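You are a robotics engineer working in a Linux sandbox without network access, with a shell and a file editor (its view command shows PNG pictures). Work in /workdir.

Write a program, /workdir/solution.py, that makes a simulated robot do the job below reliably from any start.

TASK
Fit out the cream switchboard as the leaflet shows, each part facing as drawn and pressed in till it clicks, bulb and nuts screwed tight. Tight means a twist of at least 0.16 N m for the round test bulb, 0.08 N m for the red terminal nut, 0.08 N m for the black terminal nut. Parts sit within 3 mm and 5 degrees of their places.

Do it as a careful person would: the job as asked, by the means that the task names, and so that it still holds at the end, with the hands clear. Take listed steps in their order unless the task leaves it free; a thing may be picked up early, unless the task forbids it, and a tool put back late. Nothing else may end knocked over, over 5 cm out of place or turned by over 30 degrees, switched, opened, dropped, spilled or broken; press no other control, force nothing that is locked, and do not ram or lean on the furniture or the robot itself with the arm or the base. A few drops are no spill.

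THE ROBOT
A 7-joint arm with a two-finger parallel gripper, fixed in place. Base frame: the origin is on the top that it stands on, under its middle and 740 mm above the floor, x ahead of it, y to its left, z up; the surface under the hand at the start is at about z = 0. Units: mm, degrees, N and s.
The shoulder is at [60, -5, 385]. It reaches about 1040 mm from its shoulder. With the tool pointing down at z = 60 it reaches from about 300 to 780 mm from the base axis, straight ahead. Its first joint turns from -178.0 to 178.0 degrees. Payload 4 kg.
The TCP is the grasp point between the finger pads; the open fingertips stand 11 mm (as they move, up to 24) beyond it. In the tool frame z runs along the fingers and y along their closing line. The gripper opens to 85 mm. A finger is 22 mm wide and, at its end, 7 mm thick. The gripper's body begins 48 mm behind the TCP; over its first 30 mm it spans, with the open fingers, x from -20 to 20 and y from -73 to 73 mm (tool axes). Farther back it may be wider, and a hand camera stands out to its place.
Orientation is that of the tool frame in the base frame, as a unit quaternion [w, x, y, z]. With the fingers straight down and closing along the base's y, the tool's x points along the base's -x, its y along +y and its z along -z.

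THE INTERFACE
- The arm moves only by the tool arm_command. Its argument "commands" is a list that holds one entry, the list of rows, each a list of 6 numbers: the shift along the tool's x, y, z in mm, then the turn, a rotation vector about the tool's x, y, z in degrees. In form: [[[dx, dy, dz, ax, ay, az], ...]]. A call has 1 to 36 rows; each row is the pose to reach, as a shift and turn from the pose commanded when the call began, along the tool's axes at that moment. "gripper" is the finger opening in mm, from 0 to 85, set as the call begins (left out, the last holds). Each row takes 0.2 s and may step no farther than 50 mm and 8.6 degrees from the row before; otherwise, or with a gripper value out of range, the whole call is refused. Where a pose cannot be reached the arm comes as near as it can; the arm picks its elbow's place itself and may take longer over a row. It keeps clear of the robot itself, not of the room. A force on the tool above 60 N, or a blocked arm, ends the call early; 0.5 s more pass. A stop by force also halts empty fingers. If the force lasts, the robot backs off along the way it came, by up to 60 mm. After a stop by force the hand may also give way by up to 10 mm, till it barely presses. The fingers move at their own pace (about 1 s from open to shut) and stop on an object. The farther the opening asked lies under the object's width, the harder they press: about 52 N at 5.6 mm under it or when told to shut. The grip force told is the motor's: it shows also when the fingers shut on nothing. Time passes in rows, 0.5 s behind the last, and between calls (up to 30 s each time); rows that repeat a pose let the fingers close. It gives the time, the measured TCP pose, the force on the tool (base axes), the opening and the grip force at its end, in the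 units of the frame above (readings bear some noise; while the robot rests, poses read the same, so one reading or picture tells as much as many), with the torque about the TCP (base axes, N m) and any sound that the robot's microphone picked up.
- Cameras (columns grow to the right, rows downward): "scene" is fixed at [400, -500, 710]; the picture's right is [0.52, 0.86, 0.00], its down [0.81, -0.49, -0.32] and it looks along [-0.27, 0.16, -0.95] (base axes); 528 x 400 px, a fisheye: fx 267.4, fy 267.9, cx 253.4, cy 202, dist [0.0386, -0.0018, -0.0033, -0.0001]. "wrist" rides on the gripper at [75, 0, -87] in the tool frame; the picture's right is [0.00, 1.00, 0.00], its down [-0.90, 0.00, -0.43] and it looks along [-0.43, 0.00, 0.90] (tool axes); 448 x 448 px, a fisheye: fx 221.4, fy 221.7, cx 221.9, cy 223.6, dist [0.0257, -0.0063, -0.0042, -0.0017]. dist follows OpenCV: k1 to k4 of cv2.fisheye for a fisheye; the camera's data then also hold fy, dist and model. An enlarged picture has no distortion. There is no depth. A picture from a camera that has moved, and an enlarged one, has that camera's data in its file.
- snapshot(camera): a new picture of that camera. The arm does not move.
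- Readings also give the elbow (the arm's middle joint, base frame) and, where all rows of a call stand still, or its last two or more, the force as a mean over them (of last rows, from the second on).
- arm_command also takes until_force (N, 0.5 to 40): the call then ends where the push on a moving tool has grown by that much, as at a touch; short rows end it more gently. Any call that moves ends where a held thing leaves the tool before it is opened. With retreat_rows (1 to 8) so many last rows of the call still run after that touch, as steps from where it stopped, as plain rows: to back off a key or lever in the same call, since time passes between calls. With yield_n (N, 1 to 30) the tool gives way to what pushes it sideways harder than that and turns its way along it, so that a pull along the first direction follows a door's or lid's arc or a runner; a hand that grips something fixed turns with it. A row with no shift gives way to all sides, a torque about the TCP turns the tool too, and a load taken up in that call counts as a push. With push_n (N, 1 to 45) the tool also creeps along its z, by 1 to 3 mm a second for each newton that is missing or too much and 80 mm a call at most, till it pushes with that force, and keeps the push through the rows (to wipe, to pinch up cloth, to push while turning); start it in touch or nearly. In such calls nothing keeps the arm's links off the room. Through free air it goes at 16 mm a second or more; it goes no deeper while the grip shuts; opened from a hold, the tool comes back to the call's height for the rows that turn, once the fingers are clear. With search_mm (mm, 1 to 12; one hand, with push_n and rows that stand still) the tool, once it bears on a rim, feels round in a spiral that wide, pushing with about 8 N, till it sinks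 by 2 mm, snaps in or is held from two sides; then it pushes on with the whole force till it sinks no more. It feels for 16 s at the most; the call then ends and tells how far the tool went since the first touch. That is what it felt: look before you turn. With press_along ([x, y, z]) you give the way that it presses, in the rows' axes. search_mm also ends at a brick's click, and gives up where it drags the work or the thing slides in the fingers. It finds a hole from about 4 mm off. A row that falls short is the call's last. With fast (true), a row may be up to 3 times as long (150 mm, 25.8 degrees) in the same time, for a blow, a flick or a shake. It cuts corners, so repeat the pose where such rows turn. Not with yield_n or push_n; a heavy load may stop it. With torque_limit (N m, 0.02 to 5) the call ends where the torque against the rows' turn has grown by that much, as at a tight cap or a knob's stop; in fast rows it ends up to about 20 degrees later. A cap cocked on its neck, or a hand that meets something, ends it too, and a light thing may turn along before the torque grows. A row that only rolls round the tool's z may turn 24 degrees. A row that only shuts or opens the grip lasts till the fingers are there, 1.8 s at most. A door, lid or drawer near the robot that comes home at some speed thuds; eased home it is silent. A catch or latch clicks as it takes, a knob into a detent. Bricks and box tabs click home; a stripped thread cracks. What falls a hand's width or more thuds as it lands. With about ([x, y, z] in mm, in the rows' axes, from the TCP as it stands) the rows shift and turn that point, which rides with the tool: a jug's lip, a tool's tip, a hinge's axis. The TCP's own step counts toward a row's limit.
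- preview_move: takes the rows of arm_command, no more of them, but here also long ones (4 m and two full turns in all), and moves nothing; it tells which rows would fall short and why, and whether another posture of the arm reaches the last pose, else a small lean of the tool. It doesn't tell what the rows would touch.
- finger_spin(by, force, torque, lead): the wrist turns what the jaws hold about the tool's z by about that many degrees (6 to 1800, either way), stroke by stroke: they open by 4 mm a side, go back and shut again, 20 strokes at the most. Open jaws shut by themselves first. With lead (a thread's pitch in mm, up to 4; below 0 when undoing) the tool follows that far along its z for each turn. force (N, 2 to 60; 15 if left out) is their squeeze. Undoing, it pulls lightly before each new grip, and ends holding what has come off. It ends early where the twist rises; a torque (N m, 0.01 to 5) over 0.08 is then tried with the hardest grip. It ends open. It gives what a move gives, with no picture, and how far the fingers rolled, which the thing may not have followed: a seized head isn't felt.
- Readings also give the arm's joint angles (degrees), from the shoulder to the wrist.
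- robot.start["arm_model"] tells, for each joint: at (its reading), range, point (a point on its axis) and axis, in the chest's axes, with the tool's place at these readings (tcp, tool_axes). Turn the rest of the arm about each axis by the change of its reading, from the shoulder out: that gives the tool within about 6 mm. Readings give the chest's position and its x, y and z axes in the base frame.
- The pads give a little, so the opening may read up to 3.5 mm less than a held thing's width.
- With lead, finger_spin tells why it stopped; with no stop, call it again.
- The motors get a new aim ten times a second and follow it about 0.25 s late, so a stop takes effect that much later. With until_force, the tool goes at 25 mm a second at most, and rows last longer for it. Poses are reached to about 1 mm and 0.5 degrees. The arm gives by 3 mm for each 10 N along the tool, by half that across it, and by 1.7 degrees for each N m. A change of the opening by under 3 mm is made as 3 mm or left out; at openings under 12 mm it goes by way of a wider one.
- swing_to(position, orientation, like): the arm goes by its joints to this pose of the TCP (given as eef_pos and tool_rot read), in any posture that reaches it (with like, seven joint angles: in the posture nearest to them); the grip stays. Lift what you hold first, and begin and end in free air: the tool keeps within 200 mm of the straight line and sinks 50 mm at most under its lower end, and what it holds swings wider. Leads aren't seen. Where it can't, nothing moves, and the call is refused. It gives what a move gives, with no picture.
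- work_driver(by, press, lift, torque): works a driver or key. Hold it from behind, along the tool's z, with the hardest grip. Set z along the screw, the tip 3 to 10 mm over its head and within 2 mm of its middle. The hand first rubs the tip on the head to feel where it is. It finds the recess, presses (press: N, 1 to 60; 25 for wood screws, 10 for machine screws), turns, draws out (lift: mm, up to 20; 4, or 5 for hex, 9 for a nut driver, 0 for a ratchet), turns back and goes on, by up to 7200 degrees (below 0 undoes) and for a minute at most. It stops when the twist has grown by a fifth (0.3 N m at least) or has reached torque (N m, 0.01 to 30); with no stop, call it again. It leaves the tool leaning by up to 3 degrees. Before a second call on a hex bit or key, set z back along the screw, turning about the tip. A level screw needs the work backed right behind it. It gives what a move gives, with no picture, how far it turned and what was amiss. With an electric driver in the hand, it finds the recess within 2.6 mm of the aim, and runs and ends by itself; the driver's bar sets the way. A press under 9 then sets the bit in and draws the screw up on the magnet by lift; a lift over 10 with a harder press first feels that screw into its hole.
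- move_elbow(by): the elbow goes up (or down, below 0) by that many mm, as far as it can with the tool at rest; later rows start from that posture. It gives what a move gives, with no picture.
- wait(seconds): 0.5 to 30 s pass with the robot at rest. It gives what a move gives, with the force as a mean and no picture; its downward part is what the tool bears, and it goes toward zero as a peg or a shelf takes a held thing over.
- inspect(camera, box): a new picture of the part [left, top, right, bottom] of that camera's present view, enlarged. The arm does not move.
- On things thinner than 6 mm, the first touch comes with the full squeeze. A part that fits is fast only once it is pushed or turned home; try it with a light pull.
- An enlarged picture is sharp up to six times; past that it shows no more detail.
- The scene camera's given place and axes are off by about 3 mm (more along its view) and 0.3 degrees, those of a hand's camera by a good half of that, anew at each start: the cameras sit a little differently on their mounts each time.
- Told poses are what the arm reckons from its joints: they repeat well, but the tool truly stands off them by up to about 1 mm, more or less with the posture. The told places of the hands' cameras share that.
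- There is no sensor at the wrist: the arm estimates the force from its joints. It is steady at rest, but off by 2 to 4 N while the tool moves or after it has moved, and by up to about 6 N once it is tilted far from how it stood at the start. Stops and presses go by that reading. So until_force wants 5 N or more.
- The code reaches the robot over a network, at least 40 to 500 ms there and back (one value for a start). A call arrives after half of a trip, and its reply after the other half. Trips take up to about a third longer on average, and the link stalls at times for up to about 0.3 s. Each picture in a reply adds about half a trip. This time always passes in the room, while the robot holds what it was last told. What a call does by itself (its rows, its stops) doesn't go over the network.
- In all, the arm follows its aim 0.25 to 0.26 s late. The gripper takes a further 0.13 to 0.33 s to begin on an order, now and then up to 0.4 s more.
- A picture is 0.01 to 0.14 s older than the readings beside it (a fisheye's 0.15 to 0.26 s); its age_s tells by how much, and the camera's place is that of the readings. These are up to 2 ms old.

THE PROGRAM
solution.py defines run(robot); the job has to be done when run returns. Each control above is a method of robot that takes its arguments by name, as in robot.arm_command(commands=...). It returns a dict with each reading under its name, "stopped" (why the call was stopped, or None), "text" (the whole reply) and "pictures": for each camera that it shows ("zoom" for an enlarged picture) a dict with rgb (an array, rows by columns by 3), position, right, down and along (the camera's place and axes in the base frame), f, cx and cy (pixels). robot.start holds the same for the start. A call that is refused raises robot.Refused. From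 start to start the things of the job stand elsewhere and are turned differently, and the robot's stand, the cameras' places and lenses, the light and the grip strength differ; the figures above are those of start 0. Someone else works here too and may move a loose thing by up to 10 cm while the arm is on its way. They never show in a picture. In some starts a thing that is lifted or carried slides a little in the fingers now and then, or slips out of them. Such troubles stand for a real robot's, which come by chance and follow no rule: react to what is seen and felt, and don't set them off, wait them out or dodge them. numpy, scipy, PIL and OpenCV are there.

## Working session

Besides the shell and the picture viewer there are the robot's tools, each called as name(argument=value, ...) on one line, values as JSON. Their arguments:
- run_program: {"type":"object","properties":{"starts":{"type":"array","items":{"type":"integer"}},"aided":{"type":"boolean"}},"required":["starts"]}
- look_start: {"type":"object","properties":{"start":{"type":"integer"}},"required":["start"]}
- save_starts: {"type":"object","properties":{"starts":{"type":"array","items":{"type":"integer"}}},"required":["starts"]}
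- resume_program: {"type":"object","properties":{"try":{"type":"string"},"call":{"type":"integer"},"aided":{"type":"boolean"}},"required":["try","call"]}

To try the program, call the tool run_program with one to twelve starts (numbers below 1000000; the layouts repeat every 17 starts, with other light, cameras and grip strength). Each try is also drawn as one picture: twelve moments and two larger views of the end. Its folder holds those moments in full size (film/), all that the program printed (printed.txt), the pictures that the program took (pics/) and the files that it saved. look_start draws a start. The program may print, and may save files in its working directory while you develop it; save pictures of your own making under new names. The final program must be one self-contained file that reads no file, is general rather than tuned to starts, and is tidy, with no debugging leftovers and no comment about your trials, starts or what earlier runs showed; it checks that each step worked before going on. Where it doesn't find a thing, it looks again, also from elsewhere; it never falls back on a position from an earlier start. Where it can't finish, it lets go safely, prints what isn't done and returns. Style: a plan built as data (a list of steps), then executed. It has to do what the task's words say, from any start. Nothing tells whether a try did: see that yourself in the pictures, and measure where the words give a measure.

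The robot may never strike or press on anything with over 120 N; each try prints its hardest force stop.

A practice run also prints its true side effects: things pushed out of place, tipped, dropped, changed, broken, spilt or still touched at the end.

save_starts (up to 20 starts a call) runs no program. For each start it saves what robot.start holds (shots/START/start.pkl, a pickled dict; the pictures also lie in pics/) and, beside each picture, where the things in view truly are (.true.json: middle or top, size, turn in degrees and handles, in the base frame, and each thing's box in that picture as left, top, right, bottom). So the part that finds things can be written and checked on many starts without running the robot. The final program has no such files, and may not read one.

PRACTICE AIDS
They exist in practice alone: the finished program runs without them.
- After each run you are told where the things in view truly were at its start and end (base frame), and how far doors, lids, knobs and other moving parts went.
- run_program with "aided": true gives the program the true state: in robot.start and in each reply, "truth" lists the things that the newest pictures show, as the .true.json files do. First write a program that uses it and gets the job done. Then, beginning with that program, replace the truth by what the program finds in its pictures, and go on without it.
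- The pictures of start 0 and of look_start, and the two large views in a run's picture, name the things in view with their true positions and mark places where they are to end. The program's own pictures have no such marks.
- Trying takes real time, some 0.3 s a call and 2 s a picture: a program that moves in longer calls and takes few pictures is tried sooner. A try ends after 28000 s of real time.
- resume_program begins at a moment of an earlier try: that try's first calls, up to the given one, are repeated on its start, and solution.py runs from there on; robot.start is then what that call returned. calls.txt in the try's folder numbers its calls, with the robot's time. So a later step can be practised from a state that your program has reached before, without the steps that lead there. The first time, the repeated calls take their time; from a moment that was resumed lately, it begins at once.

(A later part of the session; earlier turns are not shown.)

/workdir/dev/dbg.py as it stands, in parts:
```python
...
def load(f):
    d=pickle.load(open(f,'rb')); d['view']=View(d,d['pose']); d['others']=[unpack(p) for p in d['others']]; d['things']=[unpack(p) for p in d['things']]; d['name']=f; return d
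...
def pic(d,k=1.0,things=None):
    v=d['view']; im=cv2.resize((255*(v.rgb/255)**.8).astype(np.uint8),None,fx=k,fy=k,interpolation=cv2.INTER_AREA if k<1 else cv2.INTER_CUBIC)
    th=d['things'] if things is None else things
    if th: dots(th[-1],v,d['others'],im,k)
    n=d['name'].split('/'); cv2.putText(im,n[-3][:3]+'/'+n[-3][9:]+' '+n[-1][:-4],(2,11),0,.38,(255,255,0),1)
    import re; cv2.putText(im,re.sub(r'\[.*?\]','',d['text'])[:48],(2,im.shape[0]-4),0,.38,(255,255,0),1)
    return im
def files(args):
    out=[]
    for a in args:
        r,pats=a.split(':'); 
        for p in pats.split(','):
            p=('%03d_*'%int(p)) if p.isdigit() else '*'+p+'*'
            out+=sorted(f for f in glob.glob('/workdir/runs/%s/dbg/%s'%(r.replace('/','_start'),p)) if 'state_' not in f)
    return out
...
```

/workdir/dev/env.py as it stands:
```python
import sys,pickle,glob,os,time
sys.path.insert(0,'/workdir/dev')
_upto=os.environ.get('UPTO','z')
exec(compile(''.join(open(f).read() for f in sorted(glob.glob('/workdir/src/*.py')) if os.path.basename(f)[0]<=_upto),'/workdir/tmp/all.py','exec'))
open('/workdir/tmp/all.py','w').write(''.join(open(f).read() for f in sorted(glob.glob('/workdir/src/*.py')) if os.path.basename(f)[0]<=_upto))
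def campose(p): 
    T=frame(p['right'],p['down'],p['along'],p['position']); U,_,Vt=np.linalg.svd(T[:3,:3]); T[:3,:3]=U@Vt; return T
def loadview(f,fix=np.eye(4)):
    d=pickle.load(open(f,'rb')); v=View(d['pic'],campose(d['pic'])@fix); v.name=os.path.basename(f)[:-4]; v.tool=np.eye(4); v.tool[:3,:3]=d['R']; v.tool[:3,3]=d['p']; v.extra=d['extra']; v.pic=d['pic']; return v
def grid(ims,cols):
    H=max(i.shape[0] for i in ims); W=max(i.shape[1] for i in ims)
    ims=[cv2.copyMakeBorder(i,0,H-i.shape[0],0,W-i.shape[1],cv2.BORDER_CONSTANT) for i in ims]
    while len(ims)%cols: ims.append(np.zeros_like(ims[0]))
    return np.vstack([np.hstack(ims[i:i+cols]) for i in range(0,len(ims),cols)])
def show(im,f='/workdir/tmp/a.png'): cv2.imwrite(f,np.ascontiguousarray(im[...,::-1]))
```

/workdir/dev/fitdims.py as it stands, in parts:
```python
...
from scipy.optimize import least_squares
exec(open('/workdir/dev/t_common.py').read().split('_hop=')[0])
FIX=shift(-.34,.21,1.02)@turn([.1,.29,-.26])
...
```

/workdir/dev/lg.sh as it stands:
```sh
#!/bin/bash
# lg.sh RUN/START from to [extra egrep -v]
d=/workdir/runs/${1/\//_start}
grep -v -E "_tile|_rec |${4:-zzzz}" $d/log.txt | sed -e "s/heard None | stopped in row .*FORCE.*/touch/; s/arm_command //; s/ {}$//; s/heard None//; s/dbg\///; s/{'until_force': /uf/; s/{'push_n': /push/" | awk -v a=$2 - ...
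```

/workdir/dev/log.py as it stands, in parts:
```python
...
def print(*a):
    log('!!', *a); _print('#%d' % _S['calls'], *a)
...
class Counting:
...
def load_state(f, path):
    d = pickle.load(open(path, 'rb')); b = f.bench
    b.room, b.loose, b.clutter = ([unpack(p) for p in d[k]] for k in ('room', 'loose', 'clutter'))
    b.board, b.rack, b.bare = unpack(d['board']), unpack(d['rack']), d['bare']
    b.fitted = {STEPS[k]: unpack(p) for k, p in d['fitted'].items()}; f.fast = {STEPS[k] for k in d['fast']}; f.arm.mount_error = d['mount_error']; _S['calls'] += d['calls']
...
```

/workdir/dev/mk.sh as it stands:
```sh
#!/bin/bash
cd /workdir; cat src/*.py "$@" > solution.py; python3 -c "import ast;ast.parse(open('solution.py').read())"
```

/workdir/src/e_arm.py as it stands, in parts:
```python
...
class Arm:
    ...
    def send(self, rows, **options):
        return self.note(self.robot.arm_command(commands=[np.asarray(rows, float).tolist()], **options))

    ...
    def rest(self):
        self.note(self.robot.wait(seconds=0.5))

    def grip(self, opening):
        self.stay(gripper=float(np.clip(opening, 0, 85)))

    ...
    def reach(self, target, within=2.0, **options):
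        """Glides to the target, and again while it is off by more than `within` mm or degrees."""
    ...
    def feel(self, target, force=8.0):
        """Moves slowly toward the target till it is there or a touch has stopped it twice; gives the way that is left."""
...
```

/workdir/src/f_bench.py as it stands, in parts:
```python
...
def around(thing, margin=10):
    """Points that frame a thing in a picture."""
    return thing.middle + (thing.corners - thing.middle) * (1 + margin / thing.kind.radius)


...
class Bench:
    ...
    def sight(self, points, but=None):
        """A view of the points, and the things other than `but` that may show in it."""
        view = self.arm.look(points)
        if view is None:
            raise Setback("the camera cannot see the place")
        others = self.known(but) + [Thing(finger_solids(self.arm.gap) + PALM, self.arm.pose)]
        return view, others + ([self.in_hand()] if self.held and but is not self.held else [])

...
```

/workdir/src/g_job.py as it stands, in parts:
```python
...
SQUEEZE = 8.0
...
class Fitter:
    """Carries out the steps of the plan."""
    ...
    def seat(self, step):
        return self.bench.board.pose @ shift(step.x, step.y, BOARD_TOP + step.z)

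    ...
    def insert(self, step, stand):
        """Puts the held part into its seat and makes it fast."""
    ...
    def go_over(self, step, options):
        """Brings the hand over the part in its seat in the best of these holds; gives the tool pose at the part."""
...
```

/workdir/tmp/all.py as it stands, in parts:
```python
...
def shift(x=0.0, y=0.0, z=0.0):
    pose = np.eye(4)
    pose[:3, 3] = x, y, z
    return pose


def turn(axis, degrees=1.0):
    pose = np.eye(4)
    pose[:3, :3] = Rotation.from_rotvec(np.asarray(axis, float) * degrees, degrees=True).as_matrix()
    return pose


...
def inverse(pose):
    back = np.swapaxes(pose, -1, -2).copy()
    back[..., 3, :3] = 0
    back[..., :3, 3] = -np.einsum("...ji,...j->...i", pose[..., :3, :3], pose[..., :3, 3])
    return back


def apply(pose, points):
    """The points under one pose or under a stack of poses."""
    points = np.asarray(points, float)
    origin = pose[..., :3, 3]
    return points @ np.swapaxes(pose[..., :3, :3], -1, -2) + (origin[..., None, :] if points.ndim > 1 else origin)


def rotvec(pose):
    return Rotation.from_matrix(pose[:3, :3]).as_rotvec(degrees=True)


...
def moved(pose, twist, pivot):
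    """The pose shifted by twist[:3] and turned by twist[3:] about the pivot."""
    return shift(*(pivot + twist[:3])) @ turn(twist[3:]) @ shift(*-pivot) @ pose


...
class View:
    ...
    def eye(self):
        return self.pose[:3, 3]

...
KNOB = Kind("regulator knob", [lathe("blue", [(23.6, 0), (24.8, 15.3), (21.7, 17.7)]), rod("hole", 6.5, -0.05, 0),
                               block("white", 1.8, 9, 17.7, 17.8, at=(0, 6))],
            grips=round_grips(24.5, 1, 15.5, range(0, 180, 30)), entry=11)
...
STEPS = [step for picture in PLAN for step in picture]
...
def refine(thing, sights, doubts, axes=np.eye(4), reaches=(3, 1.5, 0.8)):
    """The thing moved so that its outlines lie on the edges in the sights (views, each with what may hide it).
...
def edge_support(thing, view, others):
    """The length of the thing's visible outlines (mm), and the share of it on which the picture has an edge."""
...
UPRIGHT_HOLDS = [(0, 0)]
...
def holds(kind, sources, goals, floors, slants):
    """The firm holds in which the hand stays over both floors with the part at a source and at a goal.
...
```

run_program(starts=[0,1,2,3], aided=true)

```text
start 0: the program ran to its end; ended at 1875 s after 1001 calls; force stops 0; side effects: none; picture: runs/023_start0/film.png
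truly, at the start (base frame, mm): red terminal middle [421.0, 619.0, 10.0], turned -23.0 degrees; black terminal middle [517.0, 466.0, 10.0], turned 70.0 degrees; bulb holder middle [127.0, 333.0, 22.0], turned -67.0 degrees; white socket middle [418.0, -5.0, 15.0], turned -150.0 degrees; black socket middle [316.0, -193.0, 15.0], turned -28.0 degrees; fan regulator middle [391.0, -324.0, 19.0], turned -37.0 degrees; main switch middle [433.0, 176.0, 16.0], turned 74.0 degrees; fuse base middle [276.0, 591.0, 14.0], turned -38.0 degrees; pilot lamp middle [440.0, 248.0, 12.0], turned 22.0 degrees; piano switch middle [348.0, -103.0, 12.0], turned -119.0 degrees; piano switch middle [252.0, -111.0, 12.0], turned 29.0 degrees; piano switch middle [170.0, -121.0, 16.0], turned -123.0 degrees; piano switch middle [154.0, -218.0, 12.0], turned 95.0 degrees; fuse carrier middle [201.0, 428.0, 10.0], turned -33.0 degrees; regulator knob middle [414.0, -117.0, 9.0], turned 40.0 degrees; red terminal nut middle [518.0, -183.0, 10.0], turned 167.0 degrees
truly, at the end (base frame, mm): red terminal middle [421.0, 619.0, 10.0], turned -23.0 degrees; black terminal middle [286.0, 285.0, 49.0], turned -90.0 degrees; bulb holder middle [310.0, 222.0, 53.0], turned -90.0 degrees; white socket middle [310.0, 156.0, 46.0], turned -90.0 degrees; black socket middle [310.0, 92.0, 46.0], turned -90.0 degrees; fan regulator middle [310.0, 28.0, 50.0], turned -90.0 degrees; main switch middle [216.0, 272.0, 47.0], turned -90.0 degrees; fuse base middle [216.0, 221.0, 45.0], turned -90.0 degrees; pilot lamp middle [216.0, 177.0, 48.0], turned -90.0 degrees; piano switch middle [216.0, 137.0, 47.0], turned -90.0 degrees; piano switch middle [216.0, 99.0, 47.0], turned -90.0 degrees; piano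 switch middle [216.0, 23.0, 47.0], turned -90.0 degrees; piano switch middle [216.0, 61.0, 47.0], turned -90.0 degrees; fuse carrier middle [216.0, 221.0, 63.0], turned -90.0 degrees; regulator knob middle [310.0, 28.0, 66.0], turned -97.0 degrees; red terminal nut middle [518.0, -183.0, 10.0], turned 167.0 degrees
#322 red terminal: the hand has no room to take it
#338 red terminal: the hand has no room to take it
#567 fingertips piano switch
#756 fingertips regulator knob
#862 night lamp: there is no free way for the arm
#1001 Not done: red terminal, red nut

start 1: the program ran to its end; ended at 2137 s after 1044 calls; force stops 0; side effects: none; picture: runs/023_start1/film.png
truly, at the start (base frame, mm): black terminal middle [541.0, -38.0, 10.0], turned 17.0 degrees; bulb holder middle [668.0, 242.0, 22.0], turned 58.0 degrees; white socket middle [-30.0, -231.0, 15.0], turned 152.0 degrees; black socket middle [93.0, -309.0, 15.0], turned 8.0 degrees; fan regulator middle [185.0, -243.0, 19.0], turned 133.0 degrees; main switch middle [318.0, 241.0, 16.0], turned -27.0 degrees; fuse base middle [595.0, 202.0, 14.0], turned 144.0 degrees; pilot lamp middle [474.0, 307.0, 12.0], turned 166.0 degrees; piano switch middle [275.0, -230.0, 12.0], turned 61.0 degrees; piano switch middle [202.0, -350.0, 12.0], turned -91.0 degrees; piano switch middle [286.0, -476.0, 12.0], turned -142.0 degrees; piano switch middle [315.0, -385.0, 12.0], turned -58.0 degrees; fuse carrier middle [638.0, 351.0, 10.0], turned -37.0 degrees; regulator knob middle [302.0, -307.0, 9.0], turned 63.0 degrees; red terminal nut middle [393.0, -181.0, 10.0], turned -63.0 degrees; black terminal nut middle [525.0, -110.0, 10.0], turned -19.0 degrees
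truly, at the end (base frame, mm): red terminal middle [510.0, 35.0, 49.0], turned -135.0 degrees; black terminal middle [474.0, 70.0, 49.0], turned 135.0 degrees; bulb holder middle [447.0, 8.0, 53.0], turned 45.0 degrees; white socket middle [400.0, -38.0, 46.0], turned -135.0 degrees; black socket middle [355.0, -84.0, 46.0], turned -135.0 degrees; fan regulator middle [310.0, -129.0, 50.0], turned -135.0 degrees; main switch middle [416.0, 110.0, 47.0], turned -135.0 degrees; fuse base middle [380.0, 74.0, 45.0], turned -135.0 degrees; pilot lamp middle [349.0, 43.0, 48.0], turned 45.0 degrees; piano switch middle [320.0, 15.0, 47.0], turned -135.0 degrees; piano switch middle [293.0, -12.0, 47.0], turned -135.0 degrees; piano switch middle [240.0, -66.0, 47.0], turned -135.0 degrees; piano switch middle [267.0, -39.0, 47.0], turned -135.0 degrees; fuse carrier middle [380.0, 74.0, 63.0], turned -135.0 degrees; regulator knob middle [310.0, -129.0, 66.0], turned -133.0 degrees; red terminal nut middle [510.0, 35.0, 65.0], turned -42.0 degrees
#441 piano switch: the fingers did not shut on it as they should
#1044 The switchboard is fitted out.

start 2: the program ran to its end; ended at 2243 s after 1123 calls; force stops 0; side effects: none; picture: runs/023_start2/film.png
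truly, at the start (base frame, mm): red terminal middle [546.0, -59.0, 10.0], turned 150.0 degrees; black terminal middle [645.0, -23.0, 10.0], turned -129.0 degrees; bulb holder middle [554.0, 222.0, 22.0], turned 85.0 degrees; white socket middle [166.0, -235.0, 15.0], turned -125.0 degrees; black socket middle [144.0, -469.0, 15.0], turned -96.0 degrees; fan regulator middle [49.0, -376.0, 19.0], turned 114.0 degrees; main switch middle [334.0, 157.0, 16.0], turned 156.0 degrees; fuse base middle [510.0, -117.0, 14.0], turned 160.0 degrees; pilot lamp middle [406.0, 356.0, 12.0], turned -112.0 degrees; piano switch middle [-112.0, -249.0, 12.0], turned -166.0 degrees; piano switch middle [-66.0, -335.0, 12.0], turned -90.0 degrees; piano switch middle [390.0, -232.0, 12.0], turned -3.0 degrees; piano switch middle [355.0, -330.0, 12.0], turned 150.0 degrees; fuse carrier middle [594.0, 328.0, 10.0], turned 175.0 degrees; regulator knob middle [306.0, -262.0, 9.0], turned 41.0 degrees; red terminal nut middle [442.0, -144.0, 10.0], turned -179.0 degrees
truly, at the end (base frame, mm): red terminal middle [474.0, -1.0, 49.0], turned -135.0 degrees; black terminal middle [439.0, 35.0, 49.0], turned -135.0 degrees; bulb holder middle [412.0, -27.0, 53.0], turned 135.0 degrees; white socket middle [365.0, -74.0, 46.0], turned -135.0 degrees; black socket middle [320.0, -119.0, 46.0], turned -135.0 degrees; fan regulator middle [274.0, -164.0, 50.0], turned -135.0 degrees; main switch middle [380.0, 75.0, 47.0], turned -135.0 degrees; fuse base middle [344.0, 39.0, 45.0], turned -135.0 degrees; pilot lamp middle [313.0, 8.0, 48.0], turned -135.0 degrees; piano switch middle [285.0, -21.0, 47.0], turned -135.0 degrees; piano switch middle [204.0, -101.0, 47.0], turned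 -135.0 degrees; piano switch middle [258.0, -47.0, 47.0], turned -135.0 degrees; piano switch middle [231.0, -74.0, 47.0], turned -135.0 degrees; fuse carrier middle [344.0, 39.0, 63.0], turned -135.0 degrees; regulator knob middle [274.0, -164.0, 66.0], turned -134.0 degrees; red terminal nut middle [474.0, -1.0, 65.0], turned -174.0 degrees
#292 fingertips black terminal
#383 fingertips red terminal
#588 piano switch: it is not where it was seen
#631 fingertips piano switch
#1123 The switchboard is fitted out.

start 3: the program ran to its end; ended at 2277 s after 1041 calls; force stops 0; side effects: none; picture: runs/023_start3/film.png
truly, at the start (base frame, mm): red terminal middle [413.0, 409.0, 10.0], turned 131.0 degrees; black terminal middle [408.0, 251.0, 10.0], turned -133.0 degrees; bulb holder middle [274.0, 712.0, 22.0], turned 30.0 degrees; white socket middle [499.0, -35.0, 15.0], turned 14.0 degrees; black socket middle [409.0, 20.0, 15.0], turned -94.0 degrees; fan regulator middle [275.0, -184.0, 19.0], turned 2.0 degrees; main switch middle [79.0, 484.0, 16.0], turned -38.0 degrees; fuse base middle [203.0, 487.0, 14.0], turned 25.0 degrees; pilot lamp middle [113.0, 589.0, 12.0], turned -75.0 degrees; piano switch middle [272.0, -44.0, 12.0], turned 6.0 degrees; piano switch middle [450.0, -236.0, 12.0], turned -4.0 degrees; piano switch middle [203.0, 29.0, 12.0], turned -114.0 degrees; piano switch middle [131.0, -250.0, 12.0], turned 41.0 degrees; fuse carrier middle [273.0, 553.0, 10.0], turned -24.0 degrees; regulator knob middle [415.0, 130.0, 9.0], turned -55.0 degrees; red terminal nut middle [352.0, 28.0, 10.0], turned 106.0 degrees
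truly, at the end (base frame, mm): red terminal middle [336.0, 385.0, 49.0], turned -180.0 degrees; black terminal middle [286.0, 385.0, 49.0], turned -90.0 degrees; bulb holder middle [310.0, 322.0, 53.0], turned -90.0 degrees; white socket middle [310.0, 256.0, 46.0], turned -90.0 degrees; black socket middle [310.0, 192.0, 46.0], turned -90.0 degrees; fan regulator middle [310.0, 128.0, 50.0], turned -90.0 degrees; main switch middle [216.0, 372.0, 47.0], turned -90.0 degrees; fuse base middle [216.0, 321.0, 45.0], turned 90.0 degrees; pilot lamp middle [216.0, 277.0, 48.0], turned -90.0 degrees; piano switch middle [216.0, 199.0, 47.0], turned -90.0 degrees; piano switch middle [216.0, 161.0, 47.0], turned -90.0 degrees; piano switch middle [216.0, 237.0, 47.0], turned -90.0 degrees; piano switch middle [216.0, 123.0, 47.0], turned -90.0 degrees; fuse carrier middle [216.0, 321.0, 63.0], turned -90.0 degrees; regulator knob middle [310.0, 128.0, 66.0], turned -90.0 degrees; red terminal nut middle [336.0, 385.0, 65.0], turned -149.0 degrees
#1041 The switchboard is fitted out.
```

```bash
cd /workdir; for s in 0 1 2 3; do tail -1 runs/023_start$s/log.txt; done; dev/lg.sh 023/0 0 130 | head -40; grep -n -E "=====|!!" runs/023_start0/log.txt | cut -c1-120
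```

```text
  1875 #1001 end; cpu 220
  2137 #1044 end; cpu 170
  2243 #1123 end; cpu 159
  2277 #1041 end; cpu 161
 4 #2 travel to [364. -4. 466.] [ -9. 1. -3. 95. -4. 88. 108.]
 5 #5 located switchboard [269.4 149.6 0. ] -90.2 merit 1.32
 8 #6 travel to [481. 81. 466.] [ 5. 16. -3. 77. -4. 87. 102.]
 9 #9 located leaflet [504.2 182.5 0. ] -84.8 merit 1.13
 16 #11 travel to [203. 102. 464.] [ 34. -25. -0. 114. -0. 84. 1.]
 20 #14 travel to [240. 128. 256.] [ 33. 4. -2. 135. 0. 43. -0.]
 28 #17 travel to [299. 88. 246.] [ 13. 7. -0. 135. -10. 38. 121.]
 35 #21 travel to [266. 231. 468.] [-10. 21. -90. 91. 25. 96. 150.]
 39 #24 travel to [314. 181. 250.] [-13. 31. -66. 121. 35. 53. 141.]
 55 #28 travel to [220. 197. 246.] [ 55. 8. -3. 135. 10. 37. -121.]
 56 #30 calibrated [270.16 149.52 0.06] -90.21 [ 0.24 -0.17 0.8 ] [-0.02 0.11 0.06]
 61 #32 travel to [300. 494. 467.] [ 67. 32. 0. 52. 6. 94. -100.]
 62 #35 located rack [384.6 464.2 0.1] -90.2 merit 1.67
 62 #35 survey [ 109. -210. 0.]
 72 #39 travel to [ 179. -214. 467.] [ -55. -6. 1. 102. 4. 89. -111.]
 73 #48 survey [ 469. -211. 0.]
 83 #50 travel to [ 515. -158. 466.] [ -17. 26. -2. 62. 5. 95. -101.]
 84 #64 survey [470. 169. 0.]
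 102 #67 travel to [426. 224. 466.] [ 35. 15. -1. 78. 6. 86. -104.]
 104 #77 survey [110. 170. 0.]
 117 #79 travel to [115. 234. 472.] [ 71. -5. -3. 99. -2. 92. -106.]
 118 #86 survey [472. 549. 0.]
 127 #89 travel to [375. 532. 467.] [ 63. 40. 2. 39. 5. 94. -98.]
 128 #105 survey [112. 550. 0.]
85:   150 #115 ===== 0 fan regulator
99:   203 #147 ===== 1 black socket
113:   246 #176 ===== 2 white socket
127:   289 #205 ===== 3 bulb holder
139:   326 #233 ===== 4 black terminal
172:   477 #322 ===== 5 red terminal
177:   477 #322 !! red terminal: the hand has no room to take it
196:   490 #338 !! red terminal: the hand has no room to take it
211:   510 #354 ===== 6 piano switch
224:   561 #382 ===== 7 piano switch
247:   663 #444 ===== 8 piano switch
269:   772 #505 ===== 9 piano switch
291:   873 #567 !! fingertips piano switch
299:   891 #579 ===== 10 pilot lamp
331:  1039 #667 ===== 11 fuse base
344:  1082 #697 ===== 12 main switch
358:  1134 #727 ===== 13 regulator knob
372:  1181 #756 !! fingertips regulator knob
380:  1204 #767 ===== 14 fuse carrier
403:  1291 #825 ===== 15 night lamp
417:  1385 #862 !! night lamp: there is no free way for the arm
432:  1472 #909 ===== 16 black nut
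448:  1689 #941 ===== 18 test bulb
473:  1875 #1001 !! Not done: red terminal, red nut
```

View /workdir/runs/023_start1/film.png

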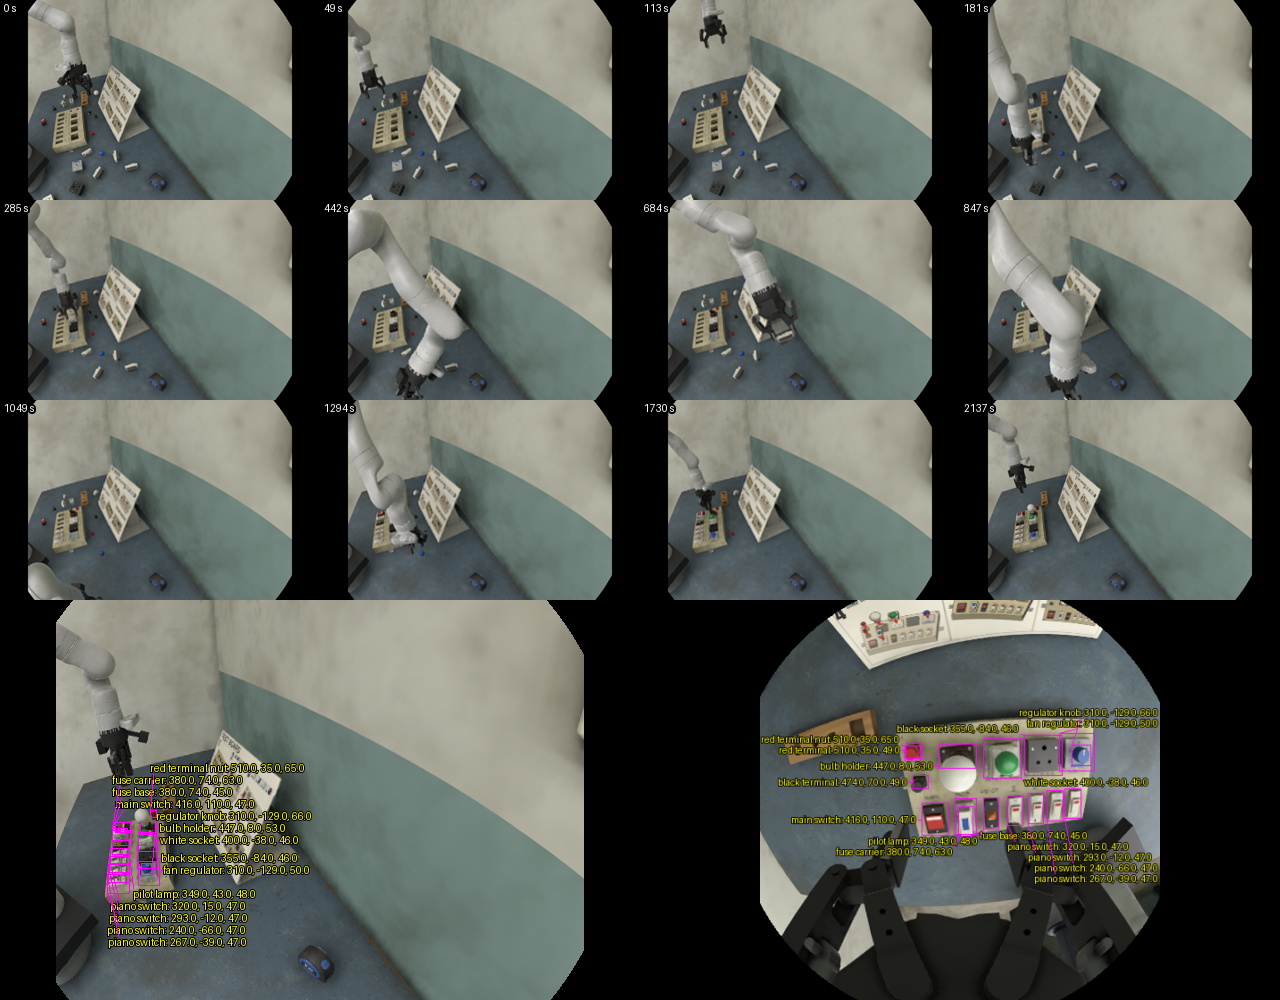

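```bash
cd /workdir; for s in 0 1 2 3; do stat -c '%w %y' runs/023_start$s/log.txt runs/023_start$s/dbg/001* runs/023_start$s/film.png | cut -c12-19,48-55 | tr '\n' ' '; echo; done; ls -la --time-style=full-iso runs/023_start0 | head; dev/lg.sh 023/0 476 510 "survey|travel"; dev/lg.sh 023/0 1134 1204;  dev/lg.sh 023/0 1291 1472
```

```text
11:29:5912:00:44 11:30:5811:30:58 12:01:3500:00:00 
11:29:5812:04:19 11:31:0311:31:03 12:05:0000:00:00 
11:29:5812:04:37 11:30:5911:30:59 12:05:1300:00:00 
11:29:5912:04:58 11:31:0611:31:06 12:05:3600:00:00 
total 1532
drwxr-xr-x  5 agent agent    4096 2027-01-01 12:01:35.318725125 +0000 .
drwxr-xr-x 41 agent agent    4096 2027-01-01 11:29:58.330634437 +0000 ..
-rw-r--r--  1 agent agent   21829 1970-01-01 00:00:00.000000000 +0000 calls.txt
drwxr-xr-x  2 agent agent   12288 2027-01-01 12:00:43.278722637 +0000 dbg
drwxr-xr-x  2 agent agent    4096 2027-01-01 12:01:35.202725120 +0000 film
-rw-r--r--  1 agent agent 1344110 1970-01-01 00:00:00.000000000 +0000 film.png
-rw-r--r--  1 agent agent   44021 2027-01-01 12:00:44.518399369 +0000 log.txt
drwxr-xr-x  2 agent agent   20480 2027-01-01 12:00:43.031102553 +0000 pics
-rw-r--r--  1 agent agent     250 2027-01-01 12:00:44.518399369 +0000 printed.txt
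 477 #322 084_seat_black_terminal e0.88 h 2.0
 477 #322 ===== 5 red terminal
 477 #322 plan red terminal 48 none 0.9s
 477 #322 plan red terminal 48 none 0.6s
 477 #322 plan red terminal 48 none 1.8s
 477 #322 plan red terminal 48 none 1.4s
 477 #322 !! red terminal: the hand has no room to take it
 490 #338 plan red terminal 48 none 0.9s
 490 #338 plan red terminal 48 none 0.6s
 490 #338 plan red terminal 48 none 1.8s
 490 #338 plan red terminal 48 none 1.3s
 490 #338 !! red terminal: the hand has no room to take it
 510 #354 ===== 6 piano switch
 510 #354 plan piano switch 1 w23 hold 3.9 pick 0.6 (24) put 2.0 (24) at [216. 23. 45.] 0.4s
 1134 #727 152_seat_main_switch e0.63 h 0.3
 1134 #727 ===== 13 regulator knob
 1134 #727 plan regulator knob 1 w24 hold 2.7 pick 1.0 (12) put 1.3 (12) at [310. 27. 57.] 1.4s
 1144 #731 travel to [ 416. -113. 92.] [ -8. 43. 0. 120. 31. 23. 49.]
 1146 #734 153_confirm_regulator_knob regulator knob r0 [ 413.2 -117.6 9. ] p0.89 e0.90 s1.00 x0.00 ok d [-1.4 -0.5 0. ] [-0.1 -0.1 -1. ]
 1160 #739 travel to [313. 23. 150.] [ -5. 28. 2. 136. -25. 25. -30.]
 1162 #742 154_hand_regulator_knob e0.70 d(tool) [-0.3 0.1 0.7] [-0. -5.1 -0.5] gap 24.3
 1162 #743 goal shift [0.4 0.75 0.22] [-0. -0. -0.]
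 1167 #747 155_hand_regulator_knob e0.75 d(tool) [-0.8 0.2 2.2] [-0. 2.6 -0.2] gap 24.3
 1169 #748 target [312.4 23. 92.6] at [312.2 22.7 106.4] rot [0.1 0.2 0.2]
 1169 #749 uf8.0} [312.8, 22.5, 100.8] F [0.9, 1.3, 0.6] gap 24.3 touch
 1170 #750 uf8.0} [312.3, 22.8, 100.7] F [1.4, 1.5, 0.7] gap 24.3 touch
 1171 #751 push20} [312.5, 21.7, 99.8] F [-0.3, -1.9, 20.7] gap 23.9 | 
 1174 #752 push34} [313.2, 22.7, 89.6] F [0.3, -1.3, 32.2] gap 23.6 | 
 1181 #756 156_seat_regulator_knob e0.86 h 1.7
 1181 #756 !! fingertips regulator knob
 1187 #758 travel to [309. 35. 158.] [ 26. 28. -1. 136. 36. 29. 29.]
 1188 #760 uf8.0} [310.2, 35.6, 101.3] F [0.6, 0.4, 2.6] gap 0.0 touch
 1191 #761 uf8.0} [310.1, 35.9, 101.3] F [1.1, 1.1, 1.6] gap 0.0 touch
 1192 #762 push30} [309.7, 36.1, 100.3] F [-0.1, 1.1, 30.0] gap 0.0 | 
 1195 #763 push45} [309.6, 35.6, 100.1] F [-0.8, 1.4, 44.8] gap 0.0 | 
 1198 #764 push45} [309.8, 34.8, 100.1] F [-1.1, 0.1, 45.3] gap 0.0 heard snap | 
 1204 #767 157_seat_regulator_knob e0.88 h 0.3
 1204 #767 ===== 14 fuse carrier
 1204 #767 plan fuse carrier 48 w46 hold 2.5 pick 1.4 (30) put 1.9 (60) at [ 80. 470. 10.] 3.0s
 1291 #825 164_seat_fuse_carrier e0.97 h 0.8
 1291 #825 ===== 15 night lamp
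 1291 #825 plan night lamp 48 none 0.6s
 1291 #825 plan night lamp 48 w44 hold 1.4 pick 1.0 (18) put 0.5 (18) at [125. 419. 20.] 1.8s
 1298 #828 travel to [232. 346. 91.] [ 74. 48. 1. 106. 17. 41. 28.]
 1300 #831 165_confirm_night_lamp night lamp r2 [234.2 341.8 20.3] p0.79 e0.95 s0.62 x0.00 ok d [-0.6 0.8 0.3] [ 0.4 -0.1 -0.1]
 1311 #836 travel to [127. 415. 91.] [87. 51. -1. 96. 14. 49. 21.]
 1313 #839 166_hand_night_lamp e0.96 d(tool) [ 0.2 0.1 -1.2] [-0. -0.5 -0. ] gap 44.1
 1318 #843 167_hand_night_lamp e0.94 d(tool) [-0. -0.3 0.1] [-0.1 -0.1 -0. ] gap 44.1
 1319 #844 target [128.1 414.7 30.3] at [127.8 413.8 35.1] rot [-0.3 -0. 0.2]
 1319 #845 uf5} [128.1, 415.0, 31.6] F [0.7, 0.3, 0.5] gap 44.1 touch
 1320 #846 uf5} [128.2, 415.2, 31.5] F [0.4, 1.2, 0.8] gap 44.1 touch
 1324 #848 plan night lamp 48 w44 hold 1.4 pick 1.4 (24) put 2.7 (66) at [ 0. 350. 14.] 3.6s
 1338 #852 travel to [131. 408. 90.] [ 66. 44. 1. 130. -113. 22. -14.]
 1340 #855 168_confirm_night_lamp night lamp r2 [130.6 410.9 20.2] p0.75 e0.95 s1.00 x0.00 ok d [0.6 0.9 0.2] [-0.7 -0.4 -0. ]
 1385 #862 !! night lamp: there is no free way for the arm
 1404 #870 travel to [439. -70. 87.] [ 29. 71. -0. 102. -122. -70. 6.]
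 1412 #874 plan night lamp 1 w44 hold 2.2 pick 0.7 (12) put 1.0 (12) at [310. 155. 61.] 0.5s
 1432 #882 travel to [440. -84. 104.] [-21. 42. 1. 114. -24. 30. -46.]
 1434 #885 169_confirm_night_lamp night lamp r0 [440.1 -80.2 25.2] p0.79 e0.96 s1.00 x0.01 ok d [ 0.1 -0.2 0.3] [ 0.9 -0.1 -0.8]
 1450 #892 travel to [310. 159. 151.] [ 41. 31. -1. 127. 18. 31. 32.]
 1452 #895 170_hand_night_lamp e0.89 d(tool) [-0.8 -0.6 -0.2] [-0.1 -0.1 0. ] gap 44.1
 1452 #896 goal shift [-0.58 0.33 0.12] [-0. -0. -0.01]
 1458 #900 171_hand_night_lamp e0.86 d(tool) [-0. -0.3 -0. ] [-0.1 0. 0. ] gap 44.1
 1459 #901 target [310.2 160.7 91.6] at [309.3 160.7 108.7] rot [-0.1 -0.3 0.1]
 1459 #902 uf8.0} [310.2, 160.8, 93.7] F [0.5, 1.7, 1.2] gap 44.1 touch
 1460 #903 uf8.0} [310.2, 160.8, 93.7] F [0.1, 1.7, 1.6] gap 44.1 touch
 1462 #904 push20} [310.3, 160.9, 93.4] F [-1.4, 0.7, 19.6] gap 44.1 | 
 1465 #905 push34} [310.2, 161.0, 92.2] F [-2.1, 0.1, 33.2] gap 44.1 heard snap | 
 1472 #909 172_seat_night_lamp e0.93 h 0.9
 1472 #909 ===== 16 black nut
 1472 #909 plan black nut 12 w18 hold 1.7 pick 0.8 (0) put 1.2 (0) at [287. 284. 55.] 0.9s
```

```bash
cd /workdir; python3 dev/dbg.py 5 0.7 023/0:153,154,155,156,157 023/1:knob 023/2:knob | head; grep -h -A14 "===== 13" runs/023_start[123]/log.txt | grep -E "push|seat_|hand_|confirm|plan" | sed 's/arm_command//' | cut -c1-150
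```

```text
  1283 #779 plan regulator knob 1 w24 hold 2.7 pick 1.0 (12) put 1.1 (12) at [ 309. -129.   57.] 1.9s
  1296 #786 dbg/144_confirm_regulator_knob regulator knob r0 [ 301.4 -306.4    8.9] p0.90 e0.94 s1.00 x0.01 ok d [ 0.3  0.6 -0. ] [ 0.1 -0.2  1. ]
  1314 #795 dbg/145_hand_regulator_knob e0.58 d(tool) [-1.   0.   0.4] [ 0.1  6.  -0.8] gap 24.5
  1320 #800 dbg/146_hand_regulator_knob e0.51 d(tool) [-0.1  0.1 -0.1] [0.  0.  0.3] gap 24.5
  1324 #804     {'push_n': 10, 'search_mm': 4} [316.9, -127.1, 90.7] F [1.2, -1.7, 3.1] gap 23.9 heard None | stopped in row 4: it sank and bears agai
  1328 #805     {'push_n': 20} [316.4, -127.3, 89.3] F [-0.5, -1.5, 21.7] gap 23.9 heard None |  {}
  1330 #806     {'push_n': 34} [316.5, -127.0, 85.8] F [-1.3, -1.2, 34.2] gap 23.9 heard snap |  {}
  1338 #810 dbg/147_seat_regulator_knob e0.93 h 1.1
  1311 #809 plan regulator knob 1 w24 hold 2.5 pick 1.8 (6) put 1.3 (6) at [ 274. -164.   57.] 3.0s
  1324 #816 dbg/151_confirm_regulator_knob regulator knob r0 [ 305.3 -263.2    8.9] p0.90 e0.90 s1.00 x0.00 ok d [-0.1 -2.4  0. ] [ 0.1 -0.   0.9]
  1345 #826 dbg/152_hand_regulator_knob e0.98 d(tool) [-0.   0.2  0. ] [-0.  -0.   0.3] gap 24.8
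  1350 #831 dbg/153_hand_regulator_knob e0.98 d(tool) [0.  0.  0.1] [-0.  -0.   0.2] gap 24.8
  1354 #835     {'push_n': 20} [274.9, -165.1, 90.3] F [-1.3, 0.0, 19.1] gap 24.8 heard None |  {}
  1357 #836     {'push_n': 34} [274.4, -165.4, 85.9] F [-2.6, 1.2, 32.0] gap 24.8 heard snap |  {}
  1365 #840 dbg/154_seat_regulator_knob e0.94 h 0.8
  1312 #748 plan regulator knob 1 w24 hold 2.5 pick 0.5 (6) put 0.7 (6) at [310. 128.  57.] 0.8s
  1321 #754 dbg/136_confirm_regulator_knob regulator knob r0 [415.1 129.5   8.9] p0.90 e0.89 s1.00 x0.00 ok d [ 0.4 -0.7 -0. ] [-0.   0.1  0.7]
  1337 #763 dbg/137_hand_regulator_knob e0.97 d(tool) [0.1 0.2 0.1] [ 0.  -0.   0.7] gap 24.8
  1343 #768 dbg/138_hand_regulator_knob e0.96 d(tool) [-0.  0.  0.] [ 0.  -0.   0.2] gap 24.8
  1347 #772     {'push_n': 20} [312.3, 128.2, 89.4] F [0.5, -1.1, 20.4] gap 24.8 heard snap |  {}
  1356 #776 dbg/139_seat_regulator_knob e0.88 h 1.1
  1356 #776 plan fuse carrier 48 w46 hold 2.5 pick 1.3 (30) put 1.9 (60) at [  0. 400.  10.] 4.9s
```

View /workdir/tmp/a.png

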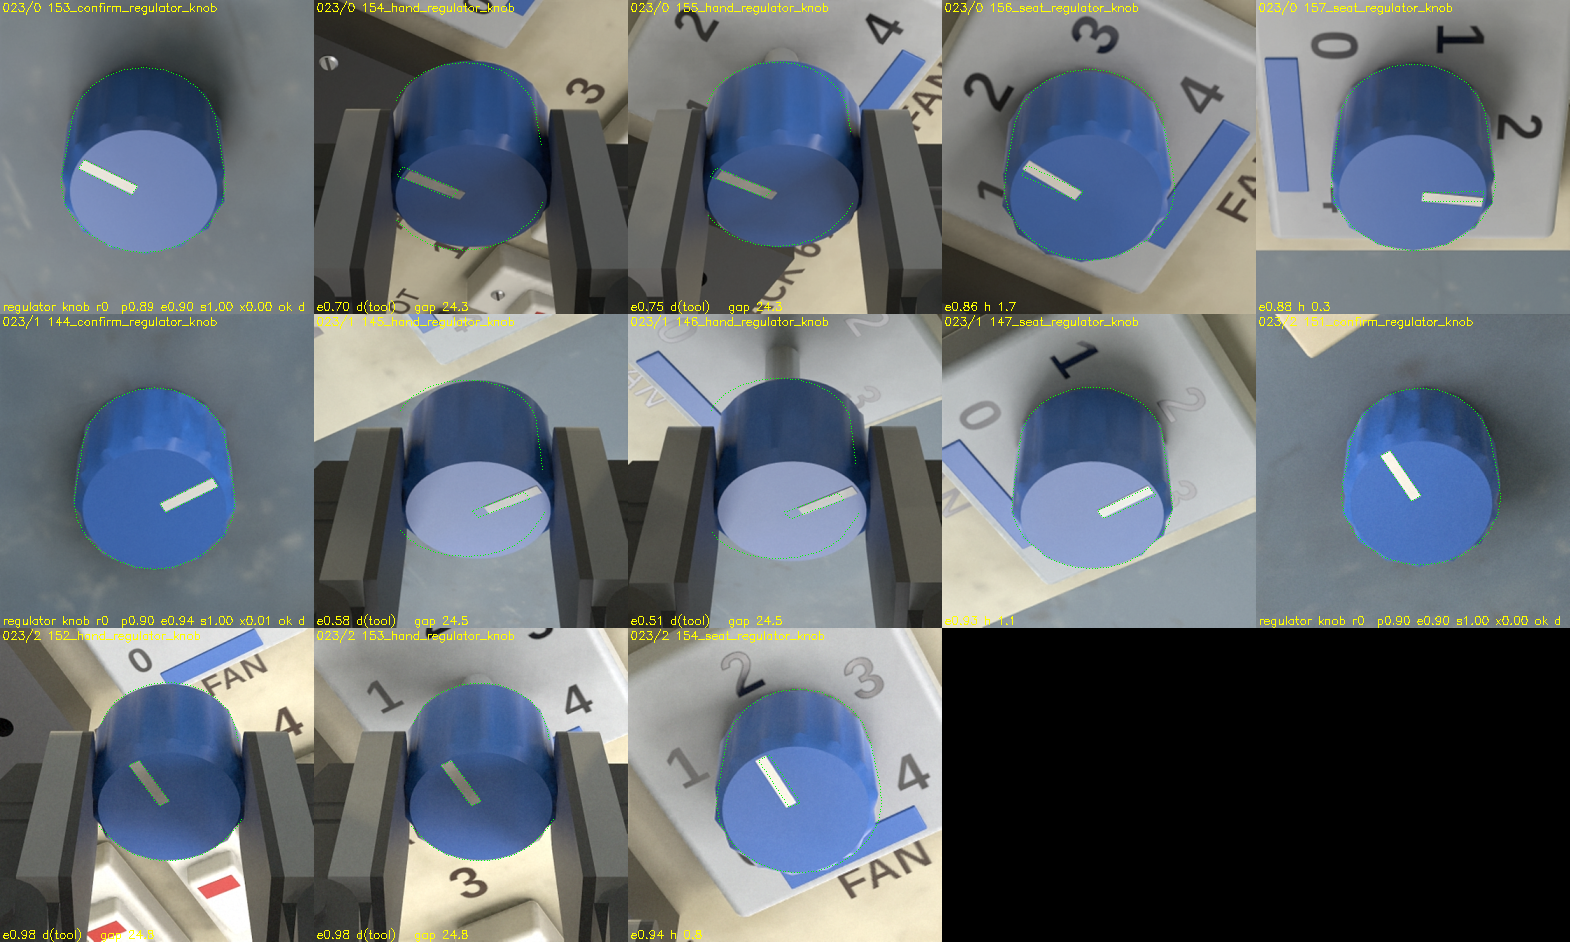

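```bash
cd /workdir/dev; export OMP_NUM_THREADS=1 OPENBLAS_NUM_THREADS=1; cat > /tmp/k1.py <<'EOF'
import sys; sys.path.insert(0,'/workdir/dev')
from dbg import *
np.set_printoptions(suppress=True)
ims=[]
for f in files(['023/0:154','023/1:145','023/2:152']):
    d=load(f); p=d['things'][0]; tool=d['extra']; best=[]
    for a in (0,-5,5):
      for b in (0,-5,5):
        q=replace(p,pose=moved(p.pose,np.kron(np.eye(2),tool[:3,:3])@(0,0,0,a,b,0),p.middle))
        r=refine(q,[(d['view'],d['others'])],(1,2,1,8,8,8),tool,(3,2,1,.6,.6)); best.append((edge_support(r,d['view'],d['others'])[1],r))
    s,r=max(best,key=lambda e:e[0])
    print(f[-40:],round(s,2),((r.middle-p.middle)@tool[:3,:3]).round(1),(rotvec(r.pose@inverse(p.pose))@tool[:3,:3]).round(1), 'in tool',apply(inverse(tool),r.middle).round(1))
    ims.append(pic(d,1.0,[r]))
for f in files(['023/0:156,157','023/1:147']):
    d=load(f); p=d['things'][1]
    best=[]
    for a in (-10,-5,0,5,10):
        r=refine(replace(p,pose=p.pose@turn(Z,a)),[(d['view'],d['others'])],(.5,.5,1,2,2,8),reaches=(1.5,1,.6,.6)); best.append((edge_support(r,d['view'],d['others'])[1],r))
    s,r=max(best,key=lambda e:e[0]); print(f[-40:],round(s,2),(r.middle-p.middle).round(1),rotvec(r.pose@inverse(p.pose)).round(1)); ims.append(pic(d,1.0,[r]))
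show(grid(ims,3))
EOF
python3 /tmp/k1.py; grep -n "" ../runs/023_start0/calls.txt | sed -n '748,768p'
```

```text
3_start0/dbg/154_hand_regulator_knob.pkl 0.97 [0.3 1.1 0.3] [0.5 0.1 0.9] in tool [ 0.2  0.2 24.4]
3_start1/dbg/145_hand_regulator_knob.pkl 0.96 [-1.   1.9  0.3] [-0.1  1.4 -2.4] in tool [-0.8  0.7 24.3]
3_start2/dbg/152_hand_regulator_knob.pkl 0.98 [-0.3  0.2  0.4] [-0.2 -0.2  0.4] in tool [ 0.2 -0.3 23.3]
3_start0/dbg/156_seat_regulator_knob.pkl 0.94 [0.3 0.3 0.1] [ 0.4  0.2 -6.3]
3_start0/dbg/157_seat_regulator_knob.pkl 0.94 [-0.1  0.1  0. ] [ 0.5 -0.  -5.2]
3_start1/dbg/147_seat_regulator_knob.pkl 0.94 [ 0. -0. -0.] [-0.3 -0.3  2.5]
748:748 1170.8 s arm_command
749:749 1173.8 s arm_command
750:750 1176.7 s arm_command
751:751 1178.3 s arm_command
752:752 1180.1 s arm_command
753:753 1181.2 s wait
754:754 1181.2 s inspect
755:755 1182.9 s arm_command
756:756 1186.9 s swing_to
757:757 1187.9 s arm_command
758:758 1191.0 s arm_command
759:759 1192.2 s arm_command
760:760 1195.2 s arm_command
761:761 1198.1 s arm_command
762:762 1201.1 s arm_command
763:763 1202.8 s arm_command
764:764 1203.9 s wait
765:765 1203.9 s inspect
766:766 1208.8 s arm_command
767:767 1211.2 s swing_to
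768:768 1213.5 s swing_to
```

View /workdir/tmp/a.png

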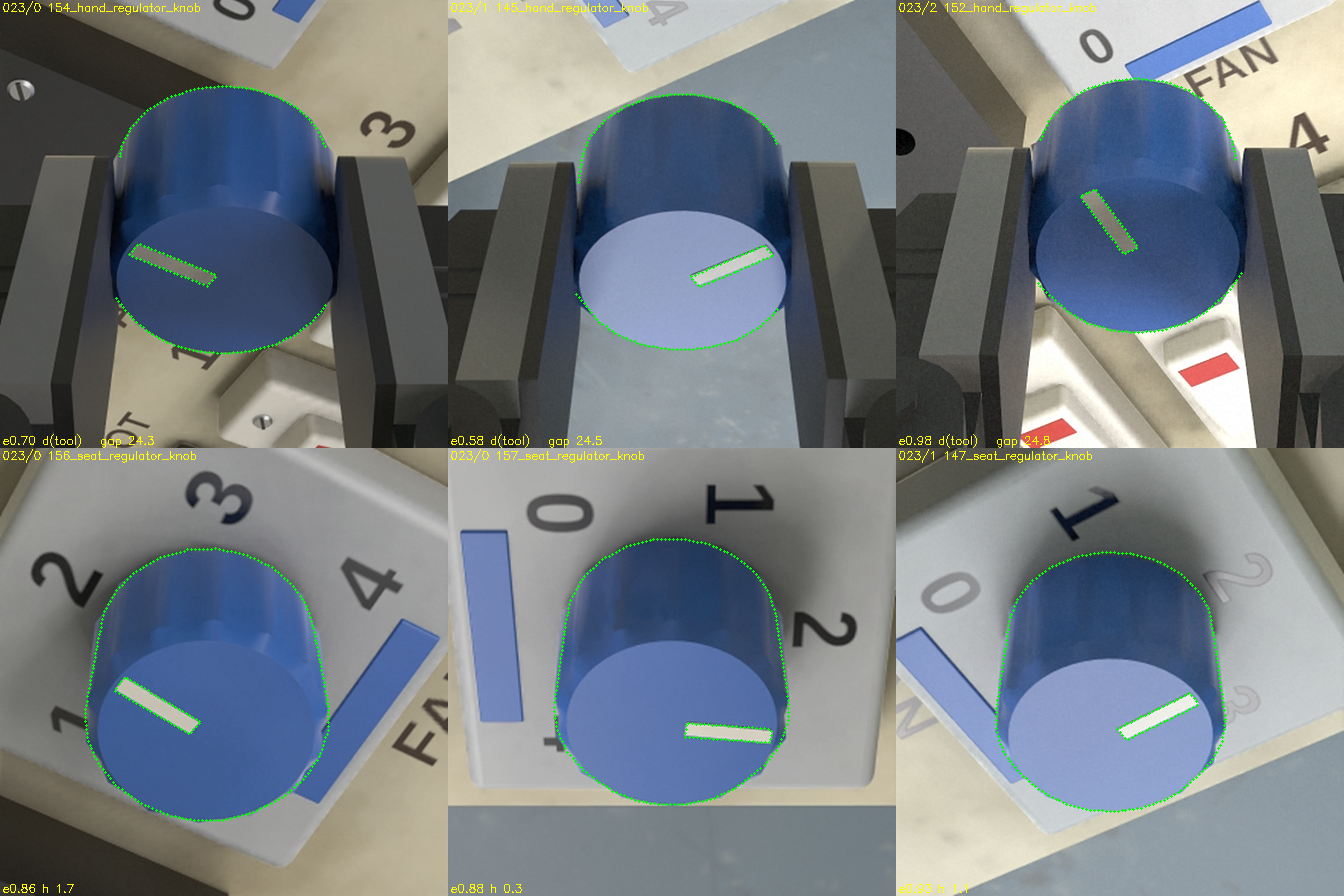

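```bash
cd /workdir; cat > dev/x_knob.py <<'EOF'

def run(robot):
    f = Fitter(Counting(robot)); load_state(f, '/workdir/runs/023_start0/dbg/state_14.pkl'); arm, b = f.arm, f.bench
    step = STEPS[13]; part = b.fitted[step]; seat = part.pose[None]
    def yaw():
        arm.rest(); v, o = b.sight(around(part), part); best = []
        for a in (-15, -10, -5, 0, 5, 10, 15):
            r = refine(replace(part, pose=part.pose @ turn(Z, a)), [(v, o)], (.5, .5, 1, 2, 2, 8), reaches=(1.5, 1, .6, .6)); best.append((edge_support(r, v, o)[1], r))
        s, r = max(best, key=lambda e: e[0]); print('yaw', round(s, 2), (r.middle - part.middle).round(1), rotvec(r.pose @ inverse(part.pose)).round(1))
    hold = min(holds(KNOB, seat, seat, [seat[0, 2, 3]] * 2, UPRIGHT_HOLDS), key=lambda option: option.cost)
    arm.grip(hold.opening); tool = f.go_over(step, [hold]); yaw()
    for by in (-7, -10, 8):
        arm.feel(tool); arm.grip(hold.width - SQUEEZE); arm.rest(); print('gripped', arm.gap, arm.reply['torque'])
        st = arm.send([[0, 0, 0, 0, 0, by * min(k / 6, 1)] for k in range(1, 10)], torque_limit=0.3); arm.rest()
        print('turned', st, arm.reply['torque'], rotvec(arm.pose @ inverse(tool)).round(1), arm.sounds)
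        arm.grip(hold.opening); arm.reach(shift(z=45) @ tool); yaw()
EOF
dev/mk.sh dev/log.py dev/x_knob.py
```

```text
(no output)
```

resume_program(try="023_start0", call=765, aided=true)

```text
start 0: the program crashed; ended at 1204 s after 2 calls; force stops 0; side effects: none; picture: runs/024_start0/film.png
truly, at the start (base frame, mm): red terminal middle [421.0, 619.0, 10.0], turned -23.0 degrees; black terminal middle [517.0, 466.0, 10.0], turned 70.0 degrees; bulb holder middle [127.0, 333.0, 22.0], turned -67.0 degrees; white socket middle [418.0, -5.0, 15.0], turned -150.0 degrees; black socket middle [316.0, -193.0, 15.0], turned -28.0 degrees; fan regulator middle [391.0, -324.0, 19.0], turned -37.0 degrees; main switch middle [433.0, 176.0, 16.0], turned 74.0 degrees; fuse base middle [276.0, 591.0, 14.0], turned -38.0 degrees; pilot lamp middle [440.0, 248.0, 12.0], turned 22.0 degrees; piano switch middle [348.0, -103.0, 12.0], turned -119.0 degrees; piano switch middle [252.0, -111.0, 12.0], turned 29.0 degrees; piano switch middle [170.0, -121.0, 16.0], turned -123.0 degrees; piano switch middle [154.0, -218.0, 12.0], turned 95.0 degrees; fuse carrier middle [201.0, 428.0, 10.0], turned -33.0 degrees; regulator knob middle [414.0, -117.0, 9.0], turned 40.0 degrees; red terminal nut middle [518.0, -183.0, 10.0], turned 167.0 degrees
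truly, at the end (base frame, mm): red terminal middle [421.0, 619.0, 10.0], turned -23.0 degrees; bulb holder middle [310.0, 222.0, 53.0], turned -90.0 degrees; white socket middle [310.0, 156.0, 46.0], turned -90.0 degrees; black socket middle [310.0, 92.0, 46.0], turned -90.0 degrees; fan regulator middle [310.0, 28.0, 50.0], turned -90.0 degrees; main switch middle [216.0, 272.0, 47.0], turned -90.0 degrees; fuse base middle [216.0, 221.0, 45.0], turned -90.0 degrees; pilot lamp middle [216.0, 177.0, 48.0], turned -90.0 degrees; piano switch middle [216.0, 137.0, 47.0], turned -90.0 degrees; piano switch middle [216.0, 99.0, 47.0], turned -90.0 degrees; piano switch middle [216.0, 23.0, 47.0], turned -91.0 degrees; piano switch middle [216.0, 61.0, 47.0], turned -90.0 degrees; fuse carrier middle [201.0, 428.0, 10.0], turned -33.0 degrees; regulator knob middle [310.0, 28.0, 66.0], turned -95.0 degrees; red terminal nut middle [518.0, -183.0, 10.0], turned 167.0 degrees; black terminal nut middle [432.0, -191.0, 10.0], turned 156.0 degrees
Traceback (most recent call last):
  File "solution.py", line 1863, in run
    arm.grip(hold.opening); tool = f.go_over(step, [hold]); yaw()
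                                   ~~~~~~~~~^^^^^^^^^^^^^^
  File "solution.py", line 1676, in go_over
    raise Setback("the hand has no room at its seat")
<run_path>.Setback: the hand has no room at its seat
```

```bash
cd /workdir; sed -i 's/    arm.grip(hold.opening); tool = f.go_over(step, \[hold\]); yaw()/    arm.grip(hold.opening); tool = f.go_over(step, [h for h in holds(KNOB, seat, seat, [seat[0, 2, 3]] * 2, UPRIGHT_HOLDS) if h.cost < hold.cost + .01]); yaw()/' dev/x_knob.py; cat >> dev/x_knob.py <<'EOF'
    for k in range(4):
        robot.wait(seconds=30); yaw()
EOF
dev/mk.sh dev/log.py dev/x_knob.py
```

```text
(no output)
```

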